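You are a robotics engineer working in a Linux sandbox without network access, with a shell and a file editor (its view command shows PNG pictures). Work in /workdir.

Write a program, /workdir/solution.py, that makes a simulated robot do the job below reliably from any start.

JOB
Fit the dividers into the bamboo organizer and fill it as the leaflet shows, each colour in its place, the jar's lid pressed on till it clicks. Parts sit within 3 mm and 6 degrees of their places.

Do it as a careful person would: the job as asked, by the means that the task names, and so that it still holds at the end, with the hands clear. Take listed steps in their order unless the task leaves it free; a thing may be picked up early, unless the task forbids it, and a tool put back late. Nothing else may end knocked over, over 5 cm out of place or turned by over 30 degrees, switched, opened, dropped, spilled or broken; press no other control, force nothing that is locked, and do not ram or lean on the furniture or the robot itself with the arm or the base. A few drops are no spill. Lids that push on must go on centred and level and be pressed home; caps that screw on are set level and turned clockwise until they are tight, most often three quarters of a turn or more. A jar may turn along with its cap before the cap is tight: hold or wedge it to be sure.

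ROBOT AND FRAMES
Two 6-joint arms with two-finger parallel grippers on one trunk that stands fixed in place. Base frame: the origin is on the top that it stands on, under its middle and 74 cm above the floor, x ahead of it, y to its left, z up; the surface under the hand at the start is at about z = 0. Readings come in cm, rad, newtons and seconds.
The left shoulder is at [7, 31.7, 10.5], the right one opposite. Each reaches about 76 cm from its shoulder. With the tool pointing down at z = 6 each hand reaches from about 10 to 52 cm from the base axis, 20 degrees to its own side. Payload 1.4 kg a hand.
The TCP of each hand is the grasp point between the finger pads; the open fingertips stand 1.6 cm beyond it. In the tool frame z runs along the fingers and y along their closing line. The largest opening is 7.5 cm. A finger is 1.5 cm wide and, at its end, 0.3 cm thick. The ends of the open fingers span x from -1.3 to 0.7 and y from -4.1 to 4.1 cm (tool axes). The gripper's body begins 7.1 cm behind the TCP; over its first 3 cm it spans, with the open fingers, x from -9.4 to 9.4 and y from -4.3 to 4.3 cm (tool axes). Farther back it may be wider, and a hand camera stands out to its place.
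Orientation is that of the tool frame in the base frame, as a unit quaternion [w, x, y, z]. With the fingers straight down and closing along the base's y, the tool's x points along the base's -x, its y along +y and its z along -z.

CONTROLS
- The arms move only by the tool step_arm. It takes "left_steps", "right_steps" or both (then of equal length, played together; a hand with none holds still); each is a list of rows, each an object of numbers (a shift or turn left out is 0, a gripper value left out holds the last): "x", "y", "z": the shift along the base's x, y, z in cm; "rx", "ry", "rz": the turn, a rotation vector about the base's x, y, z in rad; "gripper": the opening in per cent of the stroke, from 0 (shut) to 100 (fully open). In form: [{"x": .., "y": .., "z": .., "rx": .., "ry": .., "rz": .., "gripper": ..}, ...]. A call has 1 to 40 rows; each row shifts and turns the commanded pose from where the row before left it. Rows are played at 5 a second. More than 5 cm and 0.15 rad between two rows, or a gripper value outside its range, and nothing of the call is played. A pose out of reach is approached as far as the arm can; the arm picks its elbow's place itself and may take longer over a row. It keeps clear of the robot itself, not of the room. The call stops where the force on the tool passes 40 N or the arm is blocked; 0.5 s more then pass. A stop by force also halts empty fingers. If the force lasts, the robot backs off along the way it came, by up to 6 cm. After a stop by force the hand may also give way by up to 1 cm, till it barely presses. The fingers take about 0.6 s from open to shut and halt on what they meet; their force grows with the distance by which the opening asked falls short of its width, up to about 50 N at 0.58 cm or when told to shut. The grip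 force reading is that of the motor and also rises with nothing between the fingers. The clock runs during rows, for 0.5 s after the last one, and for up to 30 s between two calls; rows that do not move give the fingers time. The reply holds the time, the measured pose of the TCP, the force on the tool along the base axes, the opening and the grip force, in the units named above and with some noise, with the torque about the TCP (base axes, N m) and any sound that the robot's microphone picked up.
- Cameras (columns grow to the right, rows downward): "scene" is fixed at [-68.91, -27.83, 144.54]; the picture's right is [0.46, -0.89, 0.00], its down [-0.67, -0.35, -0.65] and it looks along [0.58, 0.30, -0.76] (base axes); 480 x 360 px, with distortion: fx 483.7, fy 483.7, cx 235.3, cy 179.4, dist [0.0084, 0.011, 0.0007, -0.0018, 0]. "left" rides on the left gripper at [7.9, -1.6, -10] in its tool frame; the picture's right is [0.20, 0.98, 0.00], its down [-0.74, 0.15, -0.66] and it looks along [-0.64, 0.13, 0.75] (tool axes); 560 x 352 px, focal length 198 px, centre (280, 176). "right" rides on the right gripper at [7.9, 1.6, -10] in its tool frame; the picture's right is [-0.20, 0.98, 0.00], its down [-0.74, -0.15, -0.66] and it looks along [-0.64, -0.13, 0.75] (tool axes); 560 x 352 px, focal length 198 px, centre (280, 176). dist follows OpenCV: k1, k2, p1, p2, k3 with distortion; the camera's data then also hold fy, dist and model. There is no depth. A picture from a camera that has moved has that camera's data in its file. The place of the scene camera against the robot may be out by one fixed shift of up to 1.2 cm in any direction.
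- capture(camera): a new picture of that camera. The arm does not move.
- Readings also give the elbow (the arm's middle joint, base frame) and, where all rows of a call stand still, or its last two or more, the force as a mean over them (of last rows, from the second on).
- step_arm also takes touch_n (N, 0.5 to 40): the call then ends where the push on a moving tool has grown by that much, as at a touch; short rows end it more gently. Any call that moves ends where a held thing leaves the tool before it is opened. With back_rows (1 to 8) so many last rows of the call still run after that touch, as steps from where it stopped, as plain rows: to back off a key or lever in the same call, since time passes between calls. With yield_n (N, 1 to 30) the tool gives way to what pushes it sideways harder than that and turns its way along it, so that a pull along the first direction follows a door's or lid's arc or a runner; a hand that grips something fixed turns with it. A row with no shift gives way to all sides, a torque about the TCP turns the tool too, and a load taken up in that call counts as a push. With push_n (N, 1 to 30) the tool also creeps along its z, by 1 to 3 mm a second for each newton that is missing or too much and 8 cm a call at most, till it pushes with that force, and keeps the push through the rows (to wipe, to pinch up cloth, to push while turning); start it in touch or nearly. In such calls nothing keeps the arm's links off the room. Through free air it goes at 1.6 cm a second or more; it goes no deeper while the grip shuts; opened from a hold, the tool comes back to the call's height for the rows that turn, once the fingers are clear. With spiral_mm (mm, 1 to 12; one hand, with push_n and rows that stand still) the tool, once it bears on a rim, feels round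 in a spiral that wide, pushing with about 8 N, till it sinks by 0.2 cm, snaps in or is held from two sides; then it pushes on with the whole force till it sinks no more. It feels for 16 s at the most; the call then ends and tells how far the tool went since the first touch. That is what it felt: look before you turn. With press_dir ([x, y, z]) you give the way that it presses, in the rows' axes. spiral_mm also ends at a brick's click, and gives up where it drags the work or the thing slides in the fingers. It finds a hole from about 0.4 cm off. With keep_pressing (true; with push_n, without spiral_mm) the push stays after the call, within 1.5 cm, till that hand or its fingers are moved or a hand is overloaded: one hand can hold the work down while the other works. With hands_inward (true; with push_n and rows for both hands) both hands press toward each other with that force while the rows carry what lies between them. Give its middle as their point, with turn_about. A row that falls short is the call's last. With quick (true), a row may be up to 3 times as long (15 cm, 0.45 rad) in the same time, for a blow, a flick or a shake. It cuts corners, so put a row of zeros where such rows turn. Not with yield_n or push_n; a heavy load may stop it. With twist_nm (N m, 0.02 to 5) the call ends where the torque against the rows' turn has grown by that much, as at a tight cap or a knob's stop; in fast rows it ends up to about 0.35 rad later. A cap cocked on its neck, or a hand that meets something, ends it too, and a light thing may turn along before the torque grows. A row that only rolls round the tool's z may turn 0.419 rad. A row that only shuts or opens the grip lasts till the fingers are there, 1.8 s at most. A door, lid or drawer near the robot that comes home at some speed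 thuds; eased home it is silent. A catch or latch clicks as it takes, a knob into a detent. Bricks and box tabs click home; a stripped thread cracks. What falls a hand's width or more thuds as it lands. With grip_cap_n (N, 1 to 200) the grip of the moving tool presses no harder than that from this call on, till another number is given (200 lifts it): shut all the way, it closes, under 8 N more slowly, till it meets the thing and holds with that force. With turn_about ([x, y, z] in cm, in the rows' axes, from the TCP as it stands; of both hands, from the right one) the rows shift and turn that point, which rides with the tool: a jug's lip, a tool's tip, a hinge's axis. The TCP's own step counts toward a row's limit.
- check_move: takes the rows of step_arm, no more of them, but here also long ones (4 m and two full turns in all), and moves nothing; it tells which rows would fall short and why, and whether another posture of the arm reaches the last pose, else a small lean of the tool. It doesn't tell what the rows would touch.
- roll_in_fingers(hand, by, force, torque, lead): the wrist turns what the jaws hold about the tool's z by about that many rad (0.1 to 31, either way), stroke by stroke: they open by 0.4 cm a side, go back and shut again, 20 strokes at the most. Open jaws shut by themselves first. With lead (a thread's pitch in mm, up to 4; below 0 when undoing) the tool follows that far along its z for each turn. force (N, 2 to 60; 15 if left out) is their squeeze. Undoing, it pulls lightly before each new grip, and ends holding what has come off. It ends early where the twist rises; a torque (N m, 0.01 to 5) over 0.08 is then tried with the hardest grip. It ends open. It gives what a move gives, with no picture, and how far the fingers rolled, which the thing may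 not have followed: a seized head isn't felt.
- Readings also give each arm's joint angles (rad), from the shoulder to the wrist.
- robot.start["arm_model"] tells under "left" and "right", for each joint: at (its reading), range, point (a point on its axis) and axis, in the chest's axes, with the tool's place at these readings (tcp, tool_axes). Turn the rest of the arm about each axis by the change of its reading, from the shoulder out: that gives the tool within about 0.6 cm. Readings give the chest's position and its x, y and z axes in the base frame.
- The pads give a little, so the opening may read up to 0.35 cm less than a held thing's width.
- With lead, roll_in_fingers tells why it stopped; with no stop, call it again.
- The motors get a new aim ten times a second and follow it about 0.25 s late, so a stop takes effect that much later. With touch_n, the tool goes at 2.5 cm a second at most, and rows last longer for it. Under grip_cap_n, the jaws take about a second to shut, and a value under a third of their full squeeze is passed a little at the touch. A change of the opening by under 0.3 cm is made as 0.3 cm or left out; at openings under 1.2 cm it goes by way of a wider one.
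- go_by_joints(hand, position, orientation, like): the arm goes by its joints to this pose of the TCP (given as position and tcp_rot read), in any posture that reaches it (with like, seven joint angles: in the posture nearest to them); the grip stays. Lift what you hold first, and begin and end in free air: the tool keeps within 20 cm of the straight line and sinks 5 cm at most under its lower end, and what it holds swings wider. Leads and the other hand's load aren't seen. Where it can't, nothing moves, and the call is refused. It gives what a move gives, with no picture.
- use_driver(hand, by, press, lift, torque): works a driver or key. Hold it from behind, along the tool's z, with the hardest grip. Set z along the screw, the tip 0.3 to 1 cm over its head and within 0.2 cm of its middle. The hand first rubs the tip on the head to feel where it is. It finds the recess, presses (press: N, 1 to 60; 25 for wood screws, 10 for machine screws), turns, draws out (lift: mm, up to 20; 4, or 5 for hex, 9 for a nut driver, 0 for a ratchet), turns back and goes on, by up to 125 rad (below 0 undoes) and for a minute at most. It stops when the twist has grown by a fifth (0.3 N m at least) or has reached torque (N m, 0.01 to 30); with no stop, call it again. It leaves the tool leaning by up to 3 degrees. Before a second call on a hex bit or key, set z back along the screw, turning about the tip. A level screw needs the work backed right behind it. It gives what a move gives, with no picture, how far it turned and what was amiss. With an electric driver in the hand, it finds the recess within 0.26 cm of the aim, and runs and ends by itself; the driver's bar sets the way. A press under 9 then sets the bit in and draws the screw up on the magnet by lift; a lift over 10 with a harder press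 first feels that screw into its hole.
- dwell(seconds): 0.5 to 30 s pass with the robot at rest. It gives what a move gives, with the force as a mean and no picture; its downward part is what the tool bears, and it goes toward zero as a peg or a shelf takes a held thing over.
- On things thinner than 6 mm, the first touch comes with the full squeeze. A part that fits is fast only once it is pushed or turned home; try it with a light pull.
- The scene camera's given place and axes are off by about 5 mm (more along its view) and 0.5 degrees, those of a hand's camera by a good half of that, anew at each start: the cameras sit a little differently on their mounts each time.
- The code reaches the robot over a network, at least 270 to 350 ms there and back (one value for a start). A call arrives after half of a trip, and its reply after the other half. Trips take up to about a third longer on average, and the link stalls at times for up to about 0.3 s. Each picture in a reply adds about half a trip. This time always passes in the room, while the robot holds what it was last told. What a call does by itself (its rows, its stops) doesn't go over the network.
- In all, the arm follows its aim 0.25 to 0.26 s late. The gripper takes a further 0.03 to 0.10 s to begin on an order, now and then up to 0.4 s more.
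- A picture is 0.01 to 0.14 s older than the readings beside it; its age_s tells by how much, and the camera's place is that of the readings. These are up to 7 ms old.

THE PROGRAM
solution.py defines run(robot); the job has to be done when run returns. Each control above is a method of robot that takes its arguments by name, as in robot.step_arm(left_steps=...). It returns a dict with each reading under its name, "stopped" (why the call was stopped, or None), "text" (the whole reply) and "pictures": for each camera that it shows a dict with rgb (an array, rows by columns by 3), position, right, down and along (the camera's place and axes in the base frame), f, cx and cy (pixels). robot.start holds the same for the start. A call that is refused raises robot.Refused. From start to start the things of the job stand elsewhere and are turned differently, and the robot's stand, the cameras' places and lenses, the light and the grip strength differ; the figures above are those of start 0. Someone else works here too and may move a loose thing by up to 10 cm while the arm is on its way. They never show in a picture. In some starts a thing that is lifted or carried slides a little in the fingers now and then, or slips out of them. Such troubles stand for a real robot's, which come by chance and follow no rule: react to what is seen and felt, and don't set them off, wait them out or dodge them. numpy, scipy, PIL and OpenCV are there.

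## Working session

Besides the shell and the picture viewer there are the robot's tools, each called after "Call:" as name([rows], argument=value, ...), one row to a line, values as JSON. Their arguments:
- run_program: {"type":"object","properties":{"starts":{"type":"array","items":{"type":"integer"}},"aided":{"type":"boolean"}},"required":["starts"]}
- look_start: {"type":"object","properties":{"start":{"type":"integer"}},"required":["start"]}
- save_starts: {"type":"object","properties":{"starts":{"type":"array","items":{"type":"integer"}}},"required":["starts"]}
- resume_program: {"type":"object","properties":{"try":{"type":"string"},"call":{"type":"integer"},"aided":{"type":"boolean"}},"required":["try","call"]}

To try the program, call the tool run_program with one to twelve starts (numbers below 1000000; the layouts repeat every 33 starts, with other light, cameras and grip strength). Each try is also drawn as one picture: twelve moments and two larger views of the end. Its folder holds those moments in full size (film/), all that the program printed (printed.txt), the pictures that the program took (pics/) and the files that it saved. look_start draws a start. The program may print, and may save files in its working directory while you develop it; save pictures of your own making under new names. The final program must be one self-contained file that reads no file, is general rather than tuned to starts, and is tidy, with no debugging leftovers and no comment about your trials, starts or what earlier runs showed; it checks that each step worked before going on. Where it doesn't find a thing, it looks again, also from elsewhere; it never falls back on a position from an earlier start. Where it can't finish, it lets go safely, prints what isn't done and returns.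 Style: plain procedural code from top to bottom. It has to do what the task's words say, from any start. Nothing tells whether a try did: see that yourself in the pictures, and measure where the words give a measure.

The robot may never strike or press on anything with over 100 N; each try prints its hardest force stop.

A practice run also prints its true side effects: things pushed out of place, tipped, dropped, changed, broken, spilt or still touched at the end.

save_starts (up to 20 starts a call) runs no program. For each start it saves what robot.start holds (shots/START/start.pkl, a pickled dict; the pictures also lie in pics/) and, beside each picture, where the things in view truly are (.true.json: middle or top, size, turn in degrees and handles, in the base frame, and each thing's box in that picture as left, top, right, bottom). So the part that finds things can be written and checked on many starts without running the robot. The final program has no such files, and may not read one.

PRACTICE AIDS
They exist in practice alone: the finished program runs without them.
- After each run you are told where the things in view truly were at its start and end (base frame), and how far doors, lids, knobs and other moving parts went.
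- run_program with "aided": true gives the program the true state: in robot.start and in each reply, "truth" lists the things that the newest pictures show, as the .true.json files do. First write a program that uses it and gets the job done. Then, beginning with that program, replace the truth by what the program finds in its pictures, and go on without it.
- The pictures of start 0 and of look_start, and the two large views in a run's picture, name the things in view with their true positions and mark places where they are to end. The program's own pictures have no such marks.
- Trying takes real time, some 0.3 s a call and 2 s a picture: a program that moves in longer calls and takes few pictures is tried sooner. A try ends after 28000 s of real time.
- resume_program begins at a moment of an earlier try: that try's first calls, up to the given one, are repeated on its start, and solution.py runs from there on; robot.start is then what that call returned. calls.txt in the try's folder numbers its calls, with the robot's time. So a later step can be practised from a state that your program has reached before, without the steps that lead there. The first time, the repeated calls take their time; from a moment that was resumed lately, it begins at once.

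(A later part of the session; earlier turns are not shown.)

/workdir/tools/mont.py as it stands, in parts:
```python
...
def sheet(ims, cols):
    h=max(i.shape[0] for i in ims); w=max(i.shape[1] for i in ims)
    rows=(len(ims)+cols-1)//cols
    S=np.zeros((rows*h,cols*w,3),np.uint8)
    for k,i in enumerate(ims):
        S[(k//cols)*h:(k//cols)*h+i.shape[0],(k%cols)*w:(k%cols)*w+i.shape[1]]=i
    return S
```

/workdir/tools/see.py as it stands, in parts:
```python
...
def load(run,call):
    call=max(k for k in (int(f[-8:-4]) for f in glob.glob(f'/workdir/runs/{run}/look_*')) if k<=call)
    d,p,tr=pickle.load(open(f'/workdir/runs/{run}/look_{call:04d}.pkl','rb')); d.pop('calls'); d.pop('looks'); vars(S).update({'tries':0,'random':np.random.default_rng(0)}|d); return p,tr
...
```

```bash
cd /workdir; ls runs/052_start137/pics | sed -n '200,260p' | tr '\n' ' '; cat runs/052_start137/pics/$(ls runs/052_start137/pics | sed -n '201p'); echo; cat tools/devrun.py; cat tools/x_resume.py; cat tools/fake.py; cat tools/mont.py
```

```text
448_left.png 452_left.json 452_left.png 458_left.json 458_left.png 463_left.json 463_left.png 469_left.json 469_left.png 474_left.json 474_left.png 477_left.json 477_left.png 478_left.json 478_left.png 480_left.json 480_left.png 484_left.json 484_left.png 489_left.json 489_left.png 492_left.json 492_left.png 494_left.json 494_left.png 506_left.json 506_left.png 511_left.json 511_left.png 519_left.json 519_left.png 522_left.json 522_left.png 525_left.json 525_left.png 530_left.json 530_left.png 533_left.json 533_left.png 535_left.json 535_left.png 537_left.json 537_left.png 541_left.json 541_left.png 546_left.json 546_left.png 549_left.json 549_left.png 551_left.json 551_left.png 562_left.json 562_left.png 564_left.json 564_left.png 569_left.json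 569_left.png 573_left.json 573_left.png 576_left.json 576_left.png {"position": [55.78, 11.27, 11.59], "right": [0.7683, -0.0111, 0.64], "down": [-0.5089, -0.6172, 0.6002], "along": [0.3883, -0.7868, -0.4798], "f": 197.5, "cx": 280.0, "cy": 176.0, "age_s": 0.041}
"""dev harness: counts calls, logs to log.txt, stores snapshots"""
import sys,pickle,os,time,traceback,copy; sys.path.insert(0,'/workdir'); sys.path.insert(0,'/workdir/tools')
os.environ['OMP_NUM_THREADS']='1'
import main as M
from main import *
np.set_printoptions(precision=2,suppress=True,linewidth=200)
D=SimpleNamespace(n=0,looks=0,truth=None,t0=time.time())
def log(*a):
    with open('log.txt','a') as f: print('%4d'%D.n,*a,file=f)
def snapshot():
    return {k:v for k,v in vars(S).items() if k not in('robot','reply')}|{'reply':{k:v for k,v in S.reply.items() if k!='pictures'},'calls':D.n,'looks':D.looks}
def save(tag): pickle.dump(snapshot(),open(f'snap_{tag}.pkl','wb')); log('SNAP',tag)
def restore(path):
    d=pickle.load(open(path,'rb')); D.n=d.pop('calls'); D.looks=d.pop('looks'); vars(S).update(d)
class Wrap:
    def __init__(s,r): s.r=r; s.start=r.start; s.Refused=r.Refused
    def step_arm(s,**k):
        D.n+=1; r=s.r.step_arm(**k)
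        if getattr(D,'pushing',0) and norm(r['left_contact_force'])>4: log('force',r['left_contact_force'],r['left_position'])
        if r['stopped']: log('STOP',r['stopped'])
        if 'heard' in r['text']: log('SOUND',r.get('heard'))
        return r
    def check_move(s,**k):
        D.n+=1; r=s.r.check_move(**k)
        if 'every row' not in r['text']: log('check',r['text'][28:110])
        return r
    def capture(s,**k):
        D.n+=1; r=s.r.capture(**k); D.truth=r.get('truth'); D.looks+=1
        if D.truth: watch(D.truth)
        if k['camera']=='left':
            d=snapshot(); d['covariance']=d['covariance']; p=dict(r['pictures']['left'])
            pickle.dump((d,p,D.truth),open('look_%04d.pkl'%D.n,'wb'))
        return r
def pol(T):
    o=T[:2,3]-ARM_BASE; az=np.arctan2(o[1],o[0]); return 'r%.0f az%.0f h%.0f'%(norm(o),az/DEG,wrap(yaw_of(T)+np.pi-az)/DEG)
def tilt(G): return np.arctan2(G[:2,2]@-G[:2,0],-G[2,2]*norm(G[:2,0]))/DEG
def trace(k,name,a,b):
    if k=='grip': log('grip',name,'cost %.1f'%a,b[:3,3],'tilt %.0f'%tilt(b))
    elif k=='handle': log('handle',name,np.array(a),b[:3,3],'tilt %.0f'%tilt(b))
    elif k=='way': log('way',name,a,pol(b[0]),'->',pol(b[-1]))
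    elif k in('over','start','started'): log(k,name,deg(a),b)
    elif k=='snap': log('RESULT',name,a); save(name.replace(' ','_'))
    elif k=='push': log('push','%.1f -> %.1f'%a,'len',2*len(b[0])-4,'tilt %.0f roll %.0f'%(np.arccos(-b[0][0][2,2])/DEG,np.arctan2(b[0][0][2,1],-b[0][0][2,0])/DEG),pol(b[1])); D.pushing=True
    elif k=='flip': log('flip',np.array(name))
    elif k in SHAPES or k=='fingers': pass
    elif k=='follow':
        if a and a.share<0.6: log('weak',name,'%.2f len %d'%(a.share,a.length))
    elif k=='found':
        if a[:3,3].any(): log('FOUND',name,a[:3,3],'->',place_of(name)[:3,3])
    elif k=='located': log(k,name,a[:3,3],'axis',a[:3,2],np.array(b).ravel())
    elif k=='middle': log(k,name,a,b)
    elif k=='press': log(k,'%.2f'%a,b)
    elif k=='sits': log('SITS',name,deg(a),'LOST' if b else '')
    elif k=='trouble': log('TROUBLE',name,a,'at',[f.name for f in traceback.extract_tb(a.__traceback__)][1:])
    else: log(k,name,a,b)
M.TRACE=trace
def begin(robot,snap=None):
    S.robot=Wrap(robot)
    if snap: restore(snap)
    else: start_estimates(robot.start)
def deg(t): return np.r_[t[:3],t[3:]/DEG]
def status(name):
    log('  off',deg(off_seat(name)),'lag',difference(S.aim,S.reading)[:3],'F',np.array(S.reply['left_contact_force']),'op %.2f'%S.opening,'inhand',deg(to_twist(inverse(D.grip)@relative(name,'hand'))) if S.held else '')
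def begin_at(robot,run,call,closely=()):
    """resume right after the capture of a look"""
    d,p,tr=pickle.load(open(f'/workdir/runs/{run}/look_{call:04d}.pkl','rb')); D.n=d.pop('calls'); D.looks=d.pop('looks'); vars(S).update(d)
    S.robot=SimpleNamespace(capture=lambda camera:{'pictures':{'left':p}}); look(*closely); S.robot=Wrap(robot)

NAMES={'organizer':'bamboo organizer','stand':'lipstick stand','jar':'cotton swab jar','lid':'jar lid'}
def true_name(n): return NAMES.get(n) or (' '.join(n.split()[-2:]).replace('polish','nail polish'))
D.seen={}; D.hand=None
def watch(truth):
    """log true disturbances: things that moved on the table, parts that slid in the fingers"""
    for t in truth:
        n=t['name']
        if n in('divider rack','leaflet') and 'centre' in t and (n not in D.seen or norm(np.array(t['centre'])-D.seen[n])>0.7) and S.held!='rack':
            D.seen[n]=np.array(t['centre']); k=n.split()[-1]; log('TRUE',k,t['centre'],t['yaw'],'est',place_of(k)[:2,3],'%.0f'%(yaw_of(place_of(k))/DEG))
        if n=='leaflet' or 'divider' in n or 'centre' not in t: continue
        c=np.array(t['centre']); old=D.seen.get(n); D.seen[n]=(c,t['tilt'])
        mine=[k for k in SHAPES if true_name(k)==n]
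        if old and not(mine and S.frames[mine[0]].parent) and (norm(c-old[0])>0.7 or abs(t['tilt']-old[1])>10): log('TRUE moved',n,old[0],'->',c,'tilt',t['tilt'])
    if S.held in PARTS and S.frames[S.held].parent=='hand':
        n=S.held; c=(place_of(n)@pose(z=SHAPES[n].half[2]))[:3,3]; ts=[t for t in truth if t['name']==true_name(n)]
        if ts:
            t=min(ts,key=lambda t:norm(t['centre']-c)); e=t['centre']-c; et=t['tilt']-np.arccos(min(1,place_of(n)[2,2]))/DEG
            if abs(e[2])>0.35 or abs(et)>4: log('TRUE inhand',n,e,'tilt',t['tilt'],'(%.0f)'%et,'op',S.opening)

def final(robot):
    tr=(robot.capture(camera='scene').get('truth') or [])
    o=[t for t in tr if t['name']=='bamboo organizer']
    if not o: return
    O=pose(*o[0]['centre'][:2],0,o[0]['yaw']*DEG); out=[]
    for n,p in PARTS.items():
        P=O@(p.place if p.home=='organizer' else PARTS[p.home].place@p.place); c=carry(P,SHAPES[n].middle)[0]
        ts=[t for t in tr if t['name']==true_name(n)]
        if not ts: out.append(n[:3]+':?'); continue
        t=min(ts,key=lambda t:norm(t['centre']-c)); e=t['centre']-c
        if norm(e[:2])>0.19 or abs(e[2])>0.7 or t['tilt']>3: out.append('%s:%.2f/%.1f/%.0f'%(n[:3],norm(e[:2]),e[2],t['tilt']))
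    log('FINAL',*out)
import sys; sys.path.insert(0,'/workdir/tools')
from devrun import *
RUN,CALL,FIRST='043_start84',643,'stand'
def run(robot):
    begin_at(robot,RUN,CALL,[FIRST]); S.held=None
    todo=[*DIVIDERS, *POLISHES, *['stand', *LIPSTICKS] * 2, 'jar', 'lid', 'jar']
    try:
        for name in todo[todo.index(FIRST):]:
            ok=see_to(name); log('RESULT',name,ok)
            if not ok: break
        leave(); final(robot)
    except Exception: log('CRASH',traceback.format_exc()); print('CRASH')
from lab import *
import os
ALL=pickle.load(open('/workdir/tools/layouts.pkl','rb'))
class Fake:
    def __init__(s,start): s.start=start; s.T=read_pose(start); s.op=7.5; s.t=0; s.n=0
    def step_arm(s,left_steps,**k):
        s.n+=1
        for r in left_steps:
            st=np.array([r.get(a,0) for a in('x','y','z','rx','ry','rz')]); assert norm(st[:3])<5 and norm(st[3:])<0.15,st
            s.T=shifted(s.T,st); s.t+=.2
            if 'gripper' in r: s.op=r['gripper']*.075 or s.width
        return dict(left_position=s.T[:3,3],left_tcp_rot=np.roll(Rotation.from_matrix(s.T[:3,:3]).as_quat(),1),left_opening=s.op,left_contact_force=[0,0,0],left_gripper_force=0,stopped=None,text='click',t=s.t)
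    def check_move(s,**k): return {'text':'every row is in reach'}
def setup(n,noise=0,seed=0):
    start=pickle.load(open(f'/workdir/shots/{n}/start.pkl','rb')); T=ALL[n]; rng=np.random.default_rng(seed)
    start_estimates(start); S.robot=Fake(start); S.aim=S.reading; S.held=None; S.heard=''
    for k in LOOSE_THINGS+['leaflet']:
        e=rng.normal(size=3)*noise*(4 if k=='leaflet' else 1)
        set_frame(k,None,T[k]@pose(e[0],e[1],0,e[2]*.02),EXACT); S.known.append(k)
    S.known+=DIVIDERS; S.table=known_table()
M.look=lambda *a:SimpleNamespace(seen=set(S.known))
oc=M.close_on
def co(name,width,*a): S.robot.width=width; oc(name,width,*a)
M.close_on=co
def pol(T):
    o=T[:2,3]-ARM_BASE; az=np.arctan2(o[1],o[0]); return 'r%.0f az%.0f h%.0f'%(norm(o),az/DEG,wrap(yaw_of(T)+np.pi-az)/DEG)
def tilt(G): return np.arctan2(G[:2,2]@-G[:2,0],-G[2,2]*norm(G[:2,0]))/DEG
msg=[]
def tr(k,name,a,b):
    if k=='grip': msg.append('%s%.1f'%(name[:2],a))
    if k=='handle': msg.append('[%s %d/%d c%.0f t%.0f]'%(name[:3],*a,tilt(b)))
M.TRACE=tr
def state(): return {k:place_of(k) for k in S.known if k not in DIVIDERS or 1}
if __name__=='__main__':
  ims=[]
  for n in map(int,sys.argv[1:]) if sys.argv[1:] else range(33):
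    setup(n,float(os.environ.get('N',0)),int(os.environ.get('SEED',0))); msg.clear(); t0=time.time()
    try:
        travel(around(27,0,17,.4))
        M.arrange()
        for k,c in (('organizer',cost_of_filling),('rack',cost_of_emptying)): msg.append(pol(place_of(k))+' c%.0f'%c(place_of(k)[None])[0])
        ims.append(topview(state(),2.2,label=str(n),extra=[(carry(ALL[n][k],SHAPES[k].middle+SHAPES[k].half*np.array([[1,1,0],[1,-1,0],[-1,-1,0],[-1,1,0]])),(0,255,0)) for k in('organizer','rack')]))
        for k in PARTS:
            try: choose_grip(k)
            except Trouble: msg.append('!way '+k); M.make_way_for(k); msg.append(pol(place_of('organizer'))); choose_grip(k)
            set_frame(k,PARTS[k].home,PARTS[k].place,EXACT)
    except Trouble as e: msg.append('!!! '+str(e))
    print(n,' '.join(m for m in msg if m[0]=='[' or m[0]=='!' or ' ' in m or float(m[2:])>4),'%.0fs'%(time.time()-t0),flush=True)
  cv2.imwrite('/workdir/v/a.png',sheet(ims,7))
import pickle, numpy as np, cv2, sys, json
def sheet(ims, cols):
    h=max(i.shape[0] for i in ims); w=max(i.shape[1] for i in ims)
    rows=(len(ims)+cols-1)//cols
    S=np.zeros((rows*h,cols*w,3),np.uint8)
    for k,i in enumerate(ims):
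        S[(k//cols)*h:(k//cols)*h+i.shape[0],(k%cols)*w:(k%cols)*w+i.shape[1]]=i
    return S
```

```bash
cd /workdir/tools; cat > /tmp/m137.py <<'E'
import sys; sys.path.insert(0,'/workdir/tools')
from mont import *
import glob
ims=[]
for f in sorted(glob.glob('/workdir/runs/052_start137/pics/*_left.png')):
    n=int(f.split('/')[-1][:3])
    if 368<=n<=423:
        im=cv2.imread(f); j=json.load(open(f[:-3]+'json')); cv2.putText(im,'%d %s'%(n,j['position']),(5,20),0,.6,(0,255,255),2); ims.append(im)
cv2.imwrite('/workdir/v/a.png',sheet(ims,4))
E
python3 /tmp/m137.py
```

```text
(no output)
```

View /workdir/v/a.png

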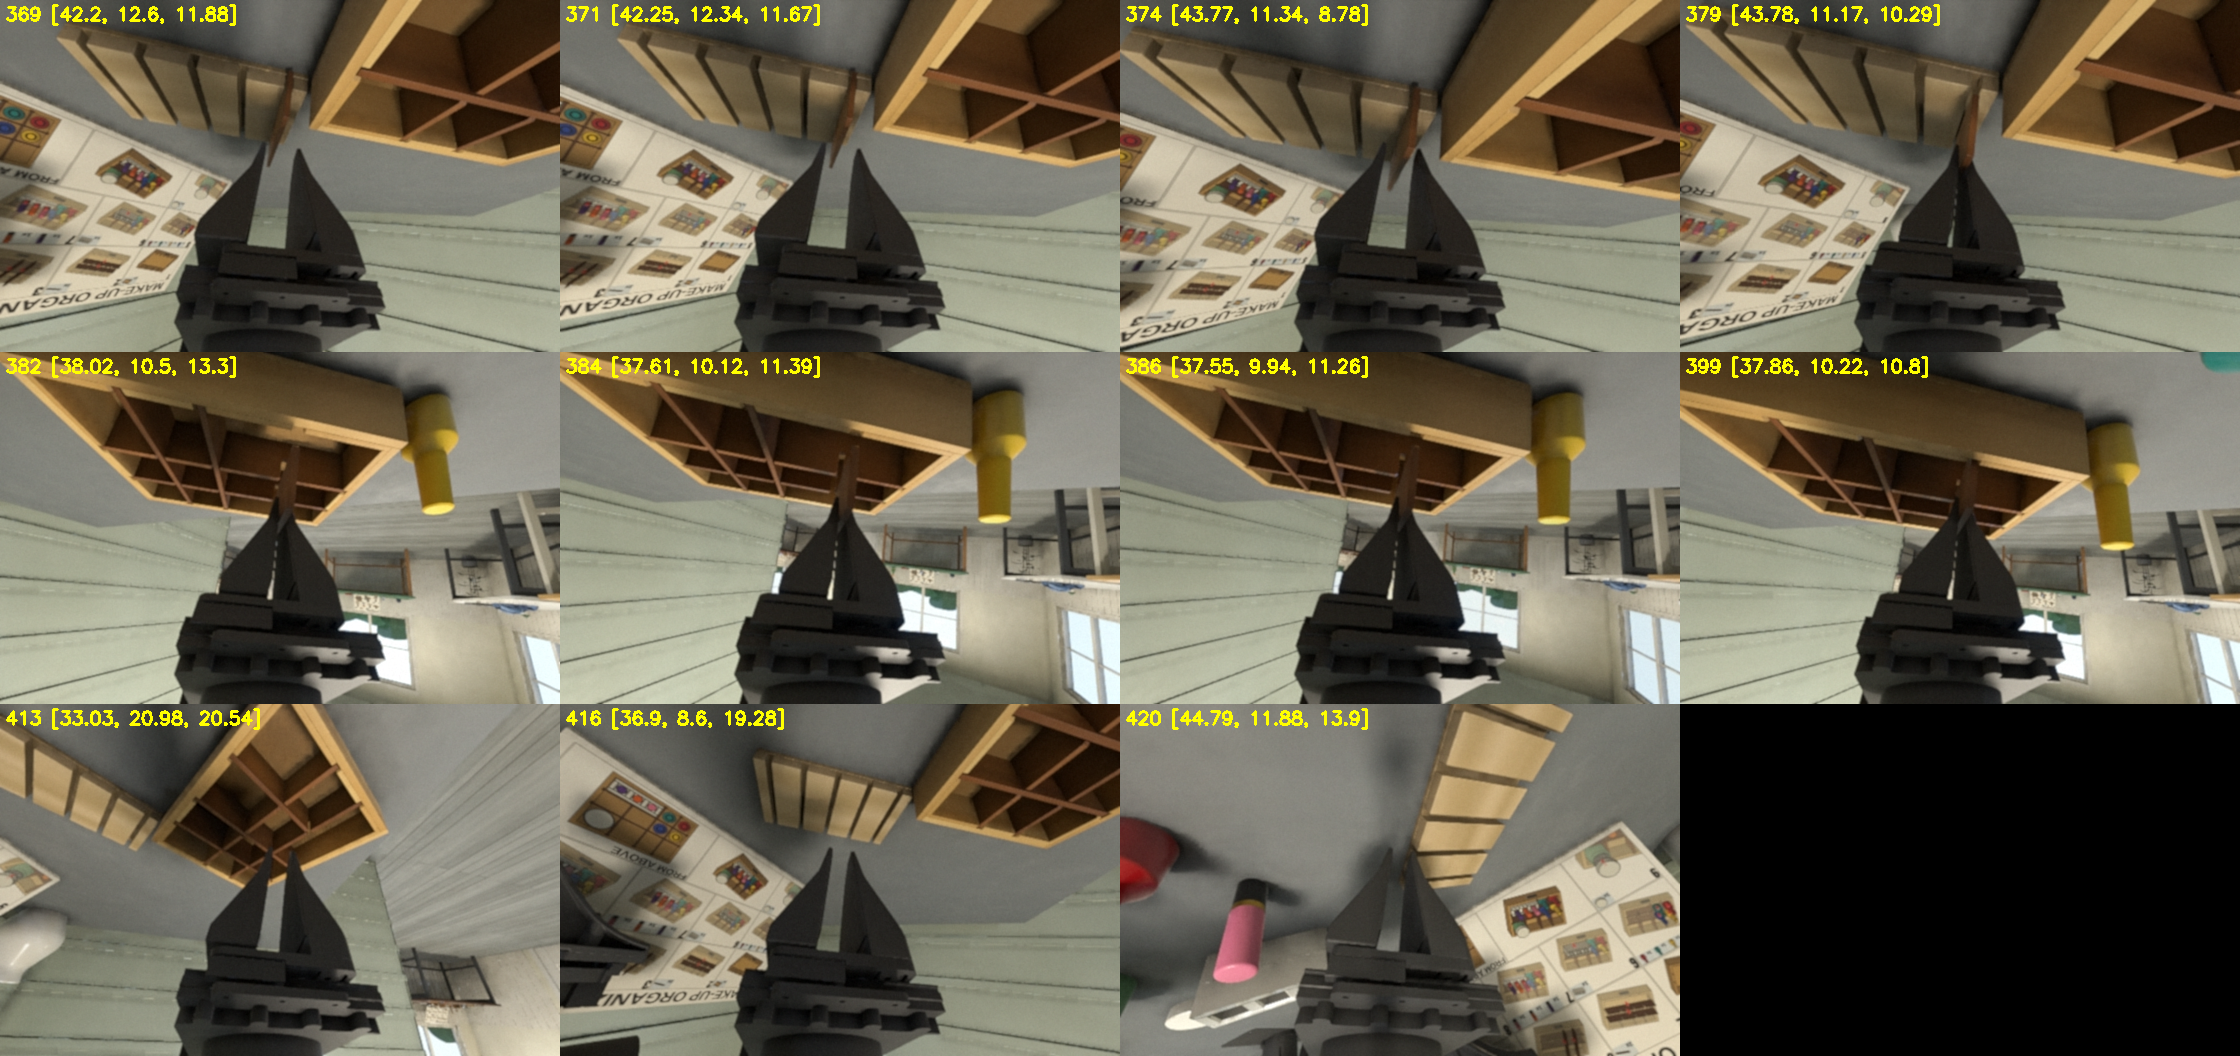

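```bash
cd /workdir/tools; sed -i 's/368<=n<=423/416<=n<=480/' /tmp/m137.py; python3 /tmp/m137.py
```

```text
(no output)
```

View /workdir/v/a.png

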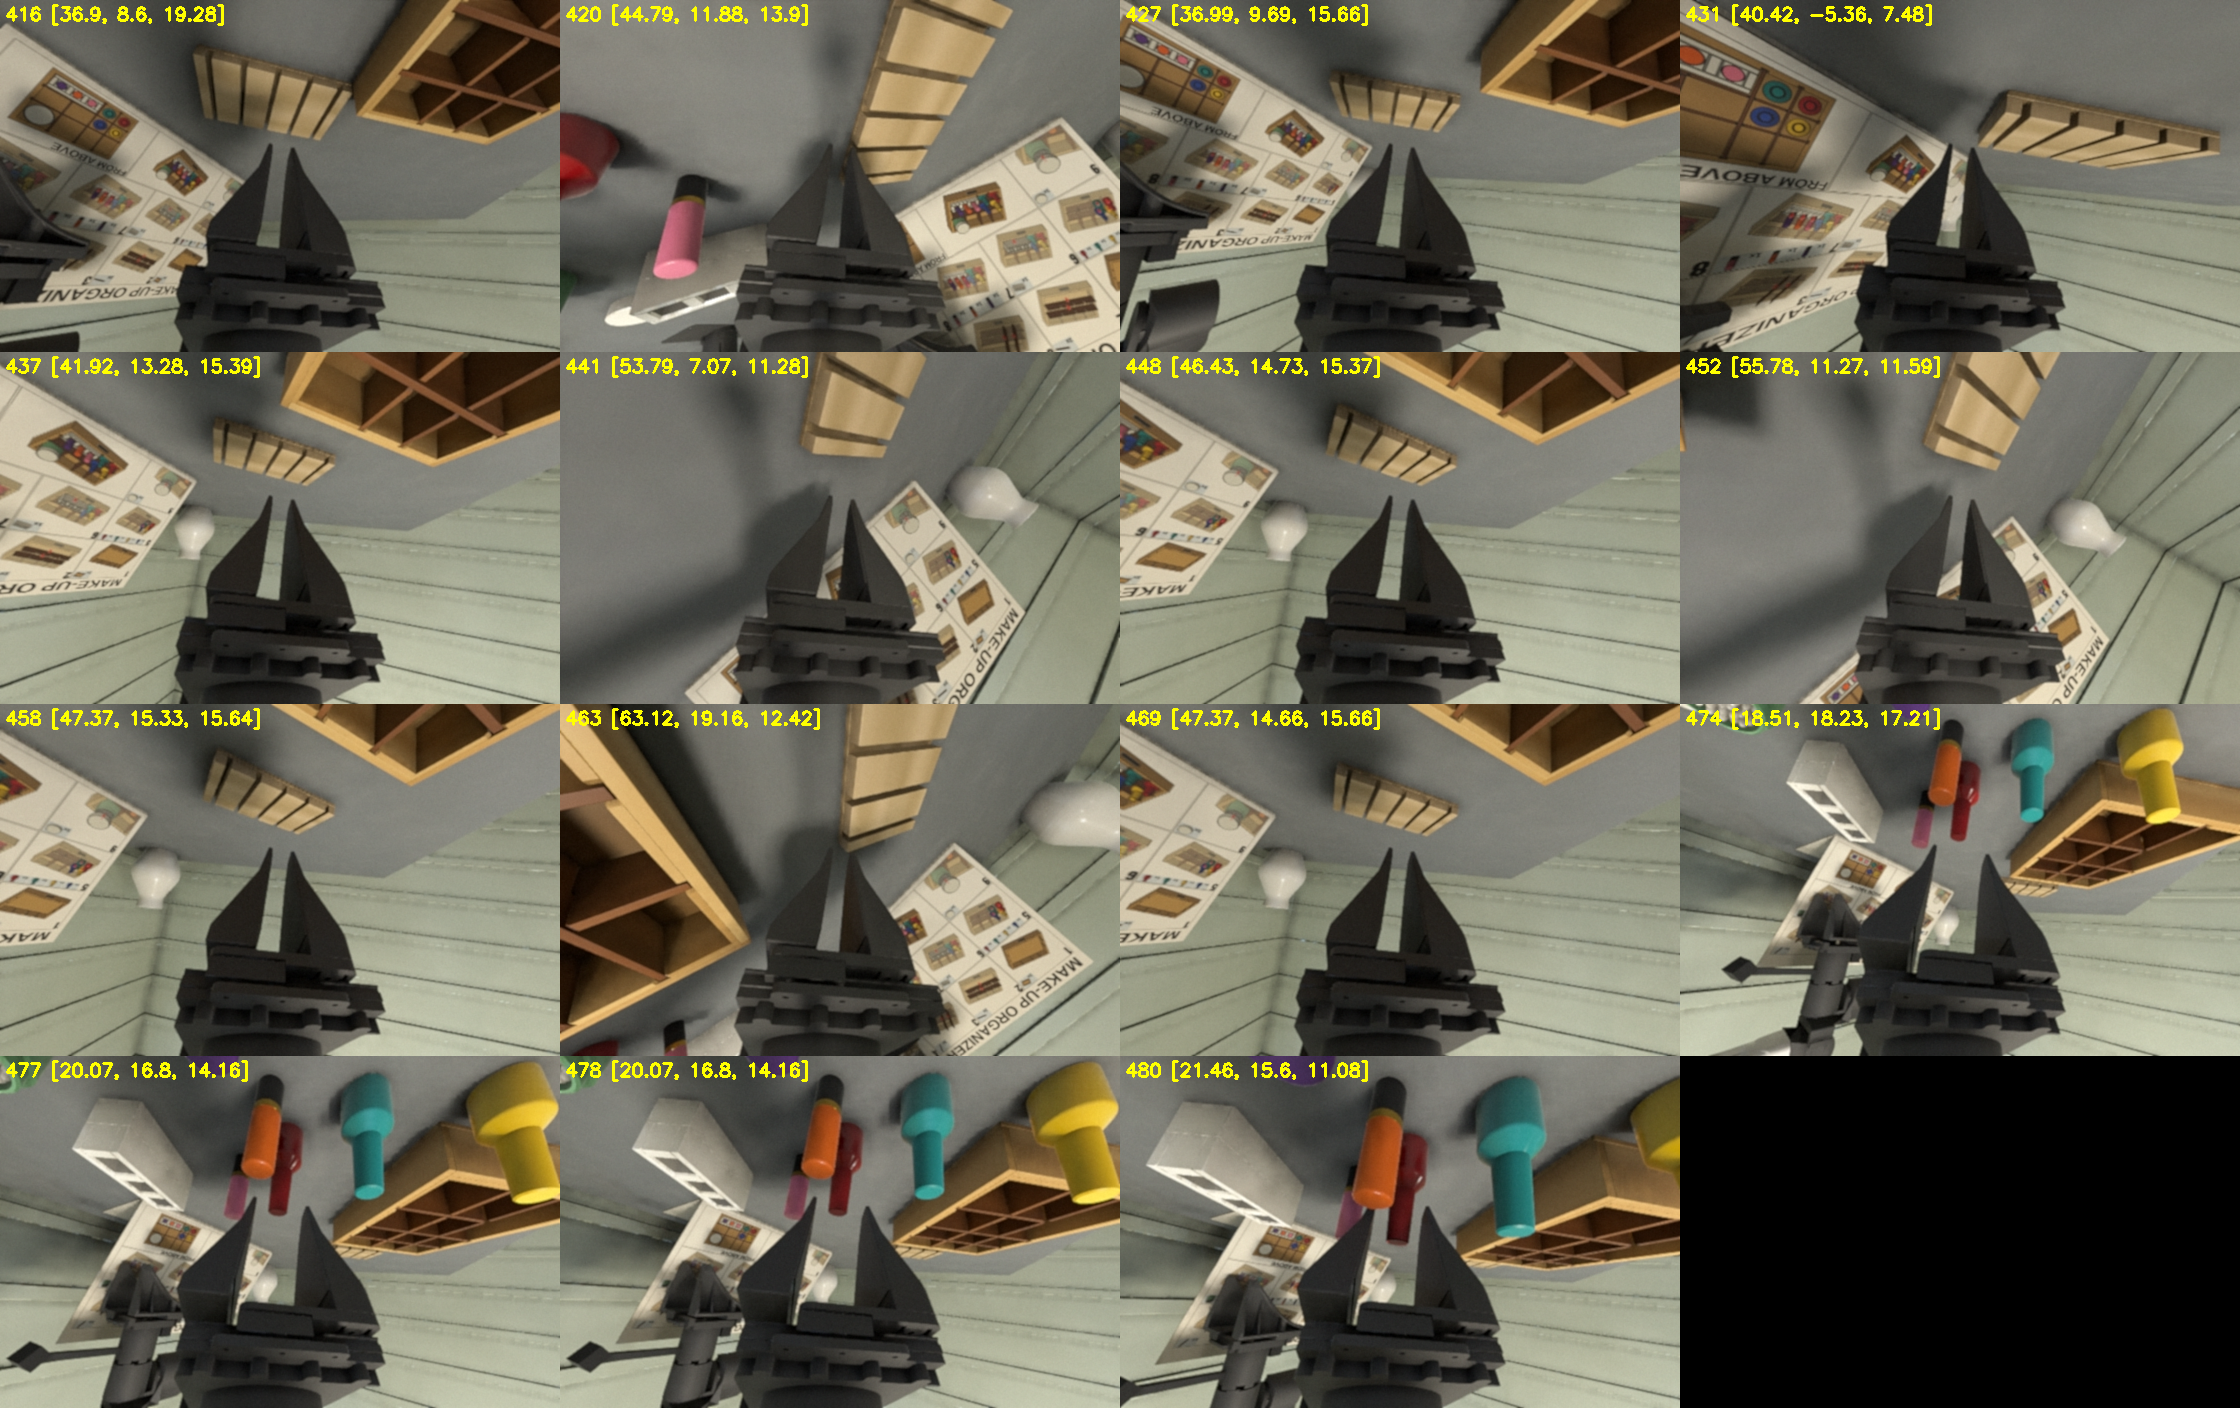

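```bash
cd /workdir; cat src/e_seeing.py | sed -n 1,330p; cat tools/lab.py | head -60
```

```text
# ---------------------------------------------------------------- finding and following things

LOOSE_THINGS = ['organizer', 'rack', 'stand', 'jar', 'lid', *POLISHES, *LIPSTICKS]
WOOD = {COLOUR_NAMES.index(colour) for colour in ('bamboo', 'pale', 'brown')}


def colour_of_table(pictures):
    """The commonest colour near the arm's base, where the pictures show mostly table."""
    pixels = np.vstack([picture['rgb'][:130:4, ::4].reshape(-1, 3) for picture in pictures]) + 6.0
    colour = np.median(pixels, 0)
    for tolerance in (0.3, 0.15, 0.08, 0.05):
        red, green, blue = np.log(pixels / colour).T
        alike = (np.maximum(abs(red - green), abs(blue - green)) < tolerance) & (abs(green) < 0.5)
        colour = np.median(pixels[alike], 0)
    return colour - 6


def recall(view):
    """Put the estimated hand where it was when the picture was taken."""
    note_reading(view.reading)
    view.clear = clear_of_hand(view, FINGERS)


def corners_of(names):
    """The corners of these things, in the first one's frame."""
    return np.vstack([carry(relative(name, names[0]), SHAPES[name].corners) for name in names])


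def paint_outline(canvas, pixels, value):
    cv2.fillConvexPoly(canvas, cv2.convexHull(np.int32(pixels.clip(-3e3, 3e3) * 16)), value, shift=4)


def unexplained(view, names):
    """The part of the picture that neither the hand nor these things cover."""
    free = np.uint8(view.clear)
    for name in names:
        paint_outline(free, project(view, carry(relative(name, 'camera'), SHAPES[name].corners)), 0)
    return cv2.erode(free, np.ones((3, 3)))


def blobs_of(view, names, explained):
    """The largest patches with the colours of these things that no other thing explains."""
    colours = {colour for name in names for colour in SHAPES[name].colours if colour > BLACK}
    colours |= WOOD if colours & WOOD else set()
    free = unexplained(view, [other for other in explained if colours & set(SHAPES[other].colours)
                              or other == 'leaflet' and colours & WOOD])
    mask = free * (view.likely[list(colours)].sum(0) > 0.5 * view.likely.sum(0) + 0.3)
    mask = cv2.morphologyEx(cv2.morphologyEx(mask, cv2.MORPH_OPEN, np.ones((3, 3))),
                            cv2.MORPH_CLOSE, np.ones((3, 3)))
    _, labels, stats, _ = cv2.connectedComponentsWithStats(mask)
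    largest = [k + 1 for k in np.argsort(-stats[1:, cv2.CC_STAT_AREA])[:4]
               if stats[k + 1, cv2.CC_STAT_AREA] > 50]
    return [cv2.findNonZero(np.uint8(labels == k))[:, 0].astype(float) for k in largest], free


def best_draw(score, seeds, spread, stages):
    """Search at random for the values with the highest score, in ever narrower stages."""
    random = np.random.default_rng(0)
    for width, count in stages:
        steps = random.normal(size=(count, len(spread))) * spread * width
        draws = np.vstack([seeds, np.resize(seeds, steps.shape) + steps])
        scores = score(draws)
        seeds = draws[np.argsort(-scores)[:count // 25]]
    return seeds[0], scores.max()


def match_blob(view, blob, free, corners):
    """The pose on the table whose outline best covers the blob, and how well it does."""
    scale = min(1.0, 50 / np.ptp(blob, axis=0).max())
    free = cv2.resize(free, None, fx=scale, fy=scale, interpolation=cv2.INTER_NEAREST)
    patch = np.zeros_like(free)
    paint_outline(patch, blob * scale, 1)
    patch &= free
    corners = corners[ConvexHull(corners).vertices]
    eye, ray = place_of('camera')[:3, 3], rays_through(view, blob.mean(0))
    middle = eye + ray * (corners[:, 2].mean() - eye[2]) / min(ray[2], -0.05)
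    size = norm(corners[:, :2]).max()
    doubt = np.sqrt(uncertainty('camera')[3:, 3:].trace()) * norm(middle - eye) / 2

    def overlap(pixels):
        canvas = np.zeros_like(free)
        paint_outline(canvas, pixels * scale, 1)
        return cv2.countNonZero(canvas & patch) / cv2.countNonZero(canvas & free | patch)

    def score(draws):
        outlines = project(view, carry(inverse(place_of('camera')) @ pose(*draws.T), corners))
        return np.array([overlap(pixels) for pixels in outlines]) - 0.01 * np.square(draws[:, 2] / doubt)

    best, match = best_draw(score, [[*middle[:2], 0, 0]], [size + 1, size + 1, doubt, 3],
                            [(0.4, 400), (0.2, 200), (0.08, 150), (0.03, 80)])
    return pose(*best * [1, 1, 0, 1]), match


def match_tops(view, name):
    """Poses on the table where the picture, redrawn from above, shows this white thing's top."""
    model, cell = SHAPES[name], 0.25
    top = 2 * model.half[2]
    grid = np.dstack(np.meshgrid(np.arange(-15, 70, cell), np.arange(-35, 65, cell), top))
    pixels = project(view, carry(inverse(place_of('camera')), grid))
    whiteness = view.features[..., 2] - 2 * abs(view.features[..., :2]).sum(-1)
    plan = sample(whiteness.clip(-0.8, 0.8) * view.clear, pixels)
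    plan += np.random.default_rng(0).normal(0, 0.05, plan.shape).astype(np.float32)
    size = int(model.half.max() / cell) + 5
    patch = np.dstack(np.meshgrid(*[np.arange(-size, size + 1) * cell] * 2, top - 0.05))
    matches = []
    for yaw in np.arange(0, 180, 10 if name == 'stand' else 180) * DEG:
        points = carry(pose(yaw=-yaw), patch)
        heights = np.einsum('yxk,pfk->yxpf', points, model.planes[..., :3]) + model.planes[..., 3]
        gap = heights.max(-1).min(-1)
        counts = (abs(points[..., :2]) < model.half[:2]).all(-1) if name == 'stand' else gap < 0.9
        match = cv2.matchTemplate(plan, np.float32(gap < 0), cv2.TM_CCOEFF_NORMED, mask=np.uint8(counts))
        for _ in range(3):
            _, score, _, (column, row) = cv2.minMaxLoc(match)
            matches.append((pose(*grid[row + size, column + size, :2], 0, yaw), score))
            cv2.circle(match, (column, row), size, 0, -1)
    return [match for match in matches if match[1] > 0.62]


def find_leaflet(views):
    """Find the leaflet as the sheet that covers most of the printed cream paper in the pictures."""
    across, up = combinations(np.linspace(-20.5, 20.5, 16), np.linspace(0.02, 0.98, 13))
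    points = np.c_[14 * up, across, 26.5 * up]
    S.known = [name for name in S.known if name != 'leaflet']
    others = np.vstack([carry(place_of(name), SHAPES[name].middle + SHAPES[name].half * [(1, 1, 0), (1, -1, 0),
                                                                                         (-1, 1, 0), (-1, -1, 0)])
                        for name in S.known])
    cameras, votes = [], []
    for view in views:
        recall(view)
        cameras.append(inverse(place_of('camera')))
        redness, blueness, brightness = cv2.split(view.features)
        free, overexposed = unexplained(view, S.known), view.rgb[..., 0] > 248
        paper = np.minimum((redness - 0.015) / 0.03 + 9 * overexposed, brightness / 0.15).clip(-0.7, 1)
        paper = cv2.morphologyEx(np.float32(paper), cv2.MORPH_CLOSE, np.ones((9, 9)))
        near_print = cv2.dilate(np.uint8(free * (redness - blueness > 0.3)), np.ones((81, 81)))
        votes.append(cv2.blur(np.minimum(paper, near_print) * free, (9, 9)))

    def score(draws, nearest=22):
        places, total = pose(*draws[:, :2].T, 0, draws[:, 2]), 0
        for view, camera, vote in zip(views, cameras, votes):
            poses = camera @ places
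            seen = carry(poses, points)
            facing = (poses[:, :3, 3] * (poses[:, :3, :3] @ [0.88, 0, -0.47])).sum(-1).clip(0)
            total += facing * (sample(vote, project(view, seen)) / seen[..., 2].clip(nearest) ** 3).sum(1)
        inside = ([7, 21] - abs(carry(inverse(places), others)[..., :2] - [7, 0])).min(-1).max(-1)
        return total * np.exp(-0.1 * inside.clip(0))

    starts = about_base(*combinations(np.arange(25, 90, 5), np.arange(-80, 41, 6) * DEG, np.arange(-1.2, 1.3, 0.3)))
    best, match = best_draw(score, np.c_[starts[:, :2, 3], yaw_of(starts) + np.pi], [4, 4, 0.2],
                            [(0.5, 2000), (0.7, 2000), (0.35, 800)])
    if match > 0.02:
        # Close views get their full weight only now, since any pale patch near the camera would outvote the sheet.
        best = best_draw(lambda draws: score(draws, 12), [best], [4, 4, 0.2], [(1, 1500), (0.5, 800), (0.15, 400)])[0]
        set_frame('leaflet', None, pose(*best[:2], 0, best[2]), EXACT)
        S.known.append('leaflet')
    TRACE('leaflet', best, match, None)


def find(view, name, bar=0.0):
    """Look anywhere on the table for a fit of a thing, with its riders, over the bar. Tells if there is one."""
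    names = riding_with(name) if name in S.known or name != 'rack' else ['rack', *DIVIDERS]
    others = [other for other in S.known if other not in names]
    missed = bar or name in S.lost or name not in S.known
    if name in ('stand', 'lid'):
        matches = match_tops(view, name) if missed else []
    else:
        blobs, free = blobs_of(view, names, others if missed else S.known)
        corners = corners_of(names)[48 if name in LIPSTICKS else 0:]
        matches = [match_blob(view, blob, free, corners) for blob in blobs]
        matches = [match for match in matches if match[1] > 0.65]
    core = SHAPES[name].middle + SHAPES[name].half * np.vstack([np.eye(3), -np.eye(3)]) * 0.6
    matches = [(place, score) for place, score in matches if norm(place[:2, 3] - ARM_BASE) < 90 and
               clearance(place[None], np.c_[core, np.zeros(6)], others + ROBOT_PARTS, 0)[0] > 0]
    frame = S.frames[name]
    before = frame.parent, frame.local, S.covariance.copy()
    places = [place for place, _ in sorted(matches, key=lambda match: -match[1])[:3]]
    if name == 'rack' and name not in S.known:
        places += [place @ pose(yaw=np.pi) for place in places]
    elif name in ('organizer', 'rack') and name in S.known:
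        places = [place @ pose(yaw=np.pi * ((inverse(place) @ frame.local)[0, 0] < 0)) for place in places]
    fits = []
    for place in places:
        set_frame(name, None, place, EXACT)
        loosen_on_table(name, 0.8, 0.1)
        result = fit(view, names)
        TRACE(name, 0, result, place)
        boxy = name in ('stand', 'rack') or name == 'organizer' and name in S.known
        if agrees(result, 0.75) and result.quality > bar and (
                not boxy or result.creases > 0.6 and result.length > 8 * SHAPES[name].half.sum()):
            fits.append((result, place))
    if not fits:
        frame.parent, frame.local, S.covariance = before
        return False
    result, place = max(fits, key=lambda pair: pair[0].quality)
    set_frame(name, None, place, EXACT)
    loosen_on_table(name, 20, 1)
    update(name, 'camera', 0.1 * result.information, result.twist)
    S.known += [other for other in names if other not in S.known]
    S.lost.discard(name)
    TRACE('found', name, before[1], None)
    return True


def turn_organizer_right(views, margin=1.0):
    """Tell the organizer's ends apart by which way round its grooves fit the pictures. Tells if it was wrong."""
    frame, found = S.frames['organizer'], []
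    for _ in range(2):
        found.append(0)
        for view in views:
            recall(view)
            result = fit(view, ['organizer'])
            found[-1] += result.creases * result.length if result else 0
        frame.local = frame.local @ pose(yaw=np.pi)
    TRACE('flip', found, None, None)
    wrong = found[1] > margin * found[0]
    if wrong:
        set_frame('organizer', None, frame.local @ pose(yaw=np.pi), [0.2, 0.2, 0.005, 5e-4, 5e-4, 0.01])
    return wrong


def turn_lid_right(view):
    """Tell from close by which side up the lid lies. On its hollow side the rim is brighter than the inside."""
    place, angles = place_of('lid'), np.arange(36) * 10 * DEG
    rings = np.array([2.42, 2.05])[:, None, None] * np.c_[np.cos(angles), np.sin(angles), 0 * angles]
    pixels = project(view, carry(relative('lid', 'camera'), rings + [0, 0, 1.4 * (place[2, 2] > 0)]))
    rim, inside = sample(view.features, pixels)[..., 2]
    close = norm(relative('lid', 'camera')[:3, 3]) < 23 and sample(view.clear, pixels).mean() > 0.9
    if close and place[2, 2] * np.sign(np.median(rim - inside) - 0.18) > 0.95:
        set_frame('lid', None, place @ pose(z=1.4, roll=np.pi), np.repeat([0.2, 0.01], 3))


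def TRACE(*a):
    pass


def agrees(result, share=0.6):
    return result is not None and result.length >= 40 and result.trust > share


def allow_for_moving(name):
    """Allow for a thing having slid in the fingers, in its slot or on the table."""
    if name == S.held:
        loosen(name, [0.4, 0.02, 0.4, 0.004, 0.07, 0.004], relative('hand', name) @ PADS)
    elif name in DIVIDERS and S.frames[name].parent:
        loosen(name, [0.5, 0.07, 0.5, 0.08 if S.frames[name].parent == 'rack' else 0.01, 0.06, 0.005])
    else:
        loosen_on_table(name, 0.7, 0.08)


def colour_cover(view, name, twist):
    """How many more pixels show a thing's own colour than not, where it would lie after this twist."""
    frame, local = S.frames[name], S.frames[name].local
    frame.local = local @ from_twist(twist)
    outline = np.zeros(view.clear.shape, np.uint8)
    paint_outline(outline, project(view, carry(relative(name, 'camera'), SHAPES[name].corners)), 1)
    rows, columns = 2 * np.array(np.nonzero((outline * view.clear)[::2, ::2]))
    colours = cast(rays_through(view, np.c_[columns, rows]), [name])[1]
    frame.local, likely = local, view.likely[:, rows, columns]
    votes = 2 * likely[colours, np.arange(len(rows))] / (likely.sum(0) + 0.3) - 1
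    return 4 * votes[colours > BLACK].sum()


def fit_if_moved(view, name, result):
    """A clearly better fit that allows for a thing having moved, or else the given one."""
    frame = S.frames[name]
    local, covariance = frame.local, S.covariance
    best, bar = (result, local, covariance), max(result.score + 2.4 if result else 0, 2.5)
    cover = colour_cover(view, name, EXACT) if name == S.held and name not in DIVIDERS else None
    for swing in np.arange(-48, 49, 8) * DEG if name == S.held and not agrees(result, 0.7) else [0]:
        frame.local, S.covariance = PADS @ pose(pitch=swing) @ inverse(PADS) @ local, covariance.copy()
        allow_for_moving(name)
        wider = fit(view, riding_with(name))
        if agrees(wider, 0.65) and wider.score > bar and (
                cover is None or colour_cover(view, name, wider.twist) >= cover):
            if wider.surprise > 12 and name != S.held:
                loosen_on_table(name, 5, 0.5)
            best, bar = (wider, frame.local, S.covariance), wider.score
    result, frame.local, S.covariance = best
    return result


def follow(view, name):
    """Update a thing from the picture. If its place is seen to be empty, it counts as lost."""
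    result = fit(view, riding_with(name))
    if name == S.held or agrees(result, -1) and (result.share < 0.75 or result.surprise > 20):
        result = fit_if_moved(view, name, result)
    # A box that has slid along its walls still fits in part.
    doubtful = name in ('organizer', 'rack') and result and result.length > 150 and result.quality < 1.5
    if doubtful and find(view, name, result.quality + 0.15):
        result = fit(view, riding_with(name))
    TRACE('follow', name, result, None)
    if agrees(result):
        update(name, 'camera', result.information, result.twist)
        view.seen.add(name)
        S.lost.discard(name)
    elif result and result.share < 0.4 and result.length > 70:
        S.lost.add(name)


def observe(view, closely=(), sought=LOOSE_THINGS):
    """Take in a picture: the camera's pose, the things that show, and those that moved."""
    recall(view)
    view.seen = set()
    resting = [name for name in S.known if name not in {*S.lost, *riding_with('hand'), 'leaflet'}]
    result = fit(view, resting) if resting else None
    if agrees(result, 0.7) and result.surprise < 70:
        update(resting[0], 'camera', 0.1 * result.information, result.twist)
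    for name in S.known:
        if S.frames[name].parent in (None, 'hand') and name != 'leaflet' or name in closely:
            follow(view, name)
    if 'lid' in view.seen.intersection(closely) and S.frames['lid'].parent is None:
        turn_lid_right(view)
    for name in sought:
        may_have_moved = name in POLISHES + LIPSTICKS + ['jar'] and S.frames[name].parent is None
        missed = name not in S.known or name in S.lost and name != S.held
        if name not in S.fallen and (missed or may_have_moved and name not in view.seen) and find(view, name):
            follow(view, name)


def fit_fingers(view):
    """Learn from the outline of the empty fingers how the camera sits on the hand."""
    view.clear = clear_of_hand(view, [])
    result = fit(view, FINGERS)
    if agrees(result, 0.7):
        update(FINGERS[0], 'camera', 0.3 * result.information, result.twist)
    TRACE('fingers', 0, result, S.frames['camera'].local)
import sys,pickle,copy,time; sys.path.insert(0,'/workdir'); sys.path.insert(0,'/workdir/tools')
import main as M
from main import *
from mont import sheet
np.set_printoptions(precision=2,suppress=True,linewidth=170)
def truth_things(tr):
    """name -> pose from a truth list"""
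    out={}; ds=[]
    for t in tr:
        n=t['name']; c=t['centre'] if 'centre' in t else None
        if c is None: continue
        T=pose(c[0],c[1],t['foot_top_z'][0],t['yaw']*DEG)
        if 'divider' in n: ds.append((n,T)); continue
        n={'bamboo organizer':'organizer','lipstick stand':'stand','cotton swab jar':'jar','jar lid':'lid'}.get(n,n.replace('nail ',''))
        if n in SHAPES and n!='leaflet': out[n]=T
    if len(ds)==5:
        c=np.mean([T[:3,3] for n,T in ds],0); R=pose(c[0],c[1],0,yaw_of(ds[0][1])); out['rack']=R
        for n,T in ds:
            y=(inverse(R)@T)[1,3]; out[min(SLOTS,key=lambda k:abs(SLOTS[k]-y))]=T
    return out
def load7(n):
    L=pickle.load(open(f'/workdir/runs/007_start{n}/log.pkl','rb')); T={}
    for l in [L[0]['start']]+L[1:]:
        for k,v in truth_things(l['truth']).items(): T.setdefault(k,v)
    return L[0]['start'],L[1:-1],T
def overlay(view,names=None,k=2,crop=None,mask=True):
    im=cv2.resize(view.rgb[...,::-1].astype(np.uint8),None,fx=k,fy=k,interpolation=cv2.INTER_CUBIC)
    for n in names or S.known:
        e=visible_edges(view,[n])
        for p,a,b in zip(e.pixels,e.inner,e.outer):
            q=((p+0.5)*k-0.5); cv2.circle(im,(int(q[0]*16),int(q[1]*16)),12,(0,255,0) if a!=b else (255,255,0),-1,cv2.LINE_AA,4)
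    if mask:
        c=cv2.resize(view.clear,None,fx=k,fy=k,interpolation=cv2.INTER_NEAREST); im[cv2.morphologyEx(c,cv2.MORPH_GRADIENT,np.ones((2,2)))>0]=(255,0,255)
    if crop: im=im[crop[1]*k:crop[3]*k,crop[0]*k:crop[2]*k]
    return im
def table_colour0(L):
    px=np.vstack([l['pic']['rgb'][:130:4,::4].reshape(-1,3) for l in L]).astype(float)
    c=np.median(px,0)
    for tol in (0.3,0.15,0.08,0.05):
        f=np.log((px+6)/(c+6)); m=(np.abs(f[:,0]-f[:,1])<tol)&(np.abs(f[:,2]-f[:,1])<tol)&(np.abs(f[:,1])<0.5)
        c=np.median(px[m],0)
    return c
def setview(l):
    note_reply(l['r']); v=make_view(l['pic']); v.clear=clear_of_hand(v,FINGERS); note_reading(v.reading); return v
PAL=np.array([(90,90,90),(255,255,255),(0,0,0),(230,180,90),(250,240,190),(120,50,20),(255,0,0),(0,200,200),(255,255,0),(0,0,255),(255,130,200),(255,120,0),(150,0,200),(0,220,0)],float)[:,::-1]
def classes(v): return np.einsum('cyx,ck->yxk',v.likely/(v.likely.sum(0)+0.5),PAL).astype(np.uint8)
def debug_fit(v,names):
    ims=[]; orig=M.edge_peaks
    def eo(view,e,reach):
        o,c=orig(view,e,reach); im=view.rgb[...,::-1].astype(np.uint8).copy()
        for p,n,a,b in zip(e.pixels,e.normals,o[0],c[0]):
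            if b>0.02: cv2.line(im,tuple((p*16).astype(int)),tuple(((p+n*a)*16).astype(int)),(0,int(255*min(1,2*b)),int(255*(1-min(1,2*b)))),1,cv2.LINE_AA,4)
            cv2.circle(im,tuple(p.round().astype(int)),0,(255,0,0),-1)
        cv2.putText(im,str(reach),(5,20),0,0.6,(0,0,255),2); ims.append(im[:260]); return o,c
    M.edge_peaks=eo; r=fit(v,names); M.edge_peaks=orig
    cv2.imwrite('/workdir/v/a.png',sheet([classes(v)[:260]]+ims,3)); return r
LEAF={0:(55.8,7.7,-35),1:(56.7,5.4,-31),2:(48.6,-13.9,-104),3:(54.7,-13.3,-93),4:(57.4,-11.3,-98),5:(55,-20,-84),6:(57.4,6.9,-52),7:(46.5,3.1,-53),8:(57.8,-15.4,-81),9:(61.6,18.8,-61),10:(61.6,-6.5,-95),11:(59.1,19.6,-42),12:(46.8,12.6,-40),13:(46.2,3.9,-41),14:(44.7,-10.2,-97),15:(44.9,4.8,-50),16:(54.2,-12.6,-103),17:(63,18.8,-52),18:(62.1,18.3,-40),19:(52.2,-15.1,-80),20:(51.4,9.2,-43),21:(60.1,23.5,-44),22:(45,-19,-69),23:(56.5,7.9,-59),24:(58.2,9.8,-27),25:(60.5,9.8,-63),26:(52.6,12.1,-33),27:(56.8,9,-55),28:(48.9,10.6,-45),29:(58.2,19.1,-34),30:(53.6,10.9,-49),31:(50.7,5.9,-53),32:(58.7,12.5,-49)}
def layout(n):
    import glob,json
    tr=[]
```

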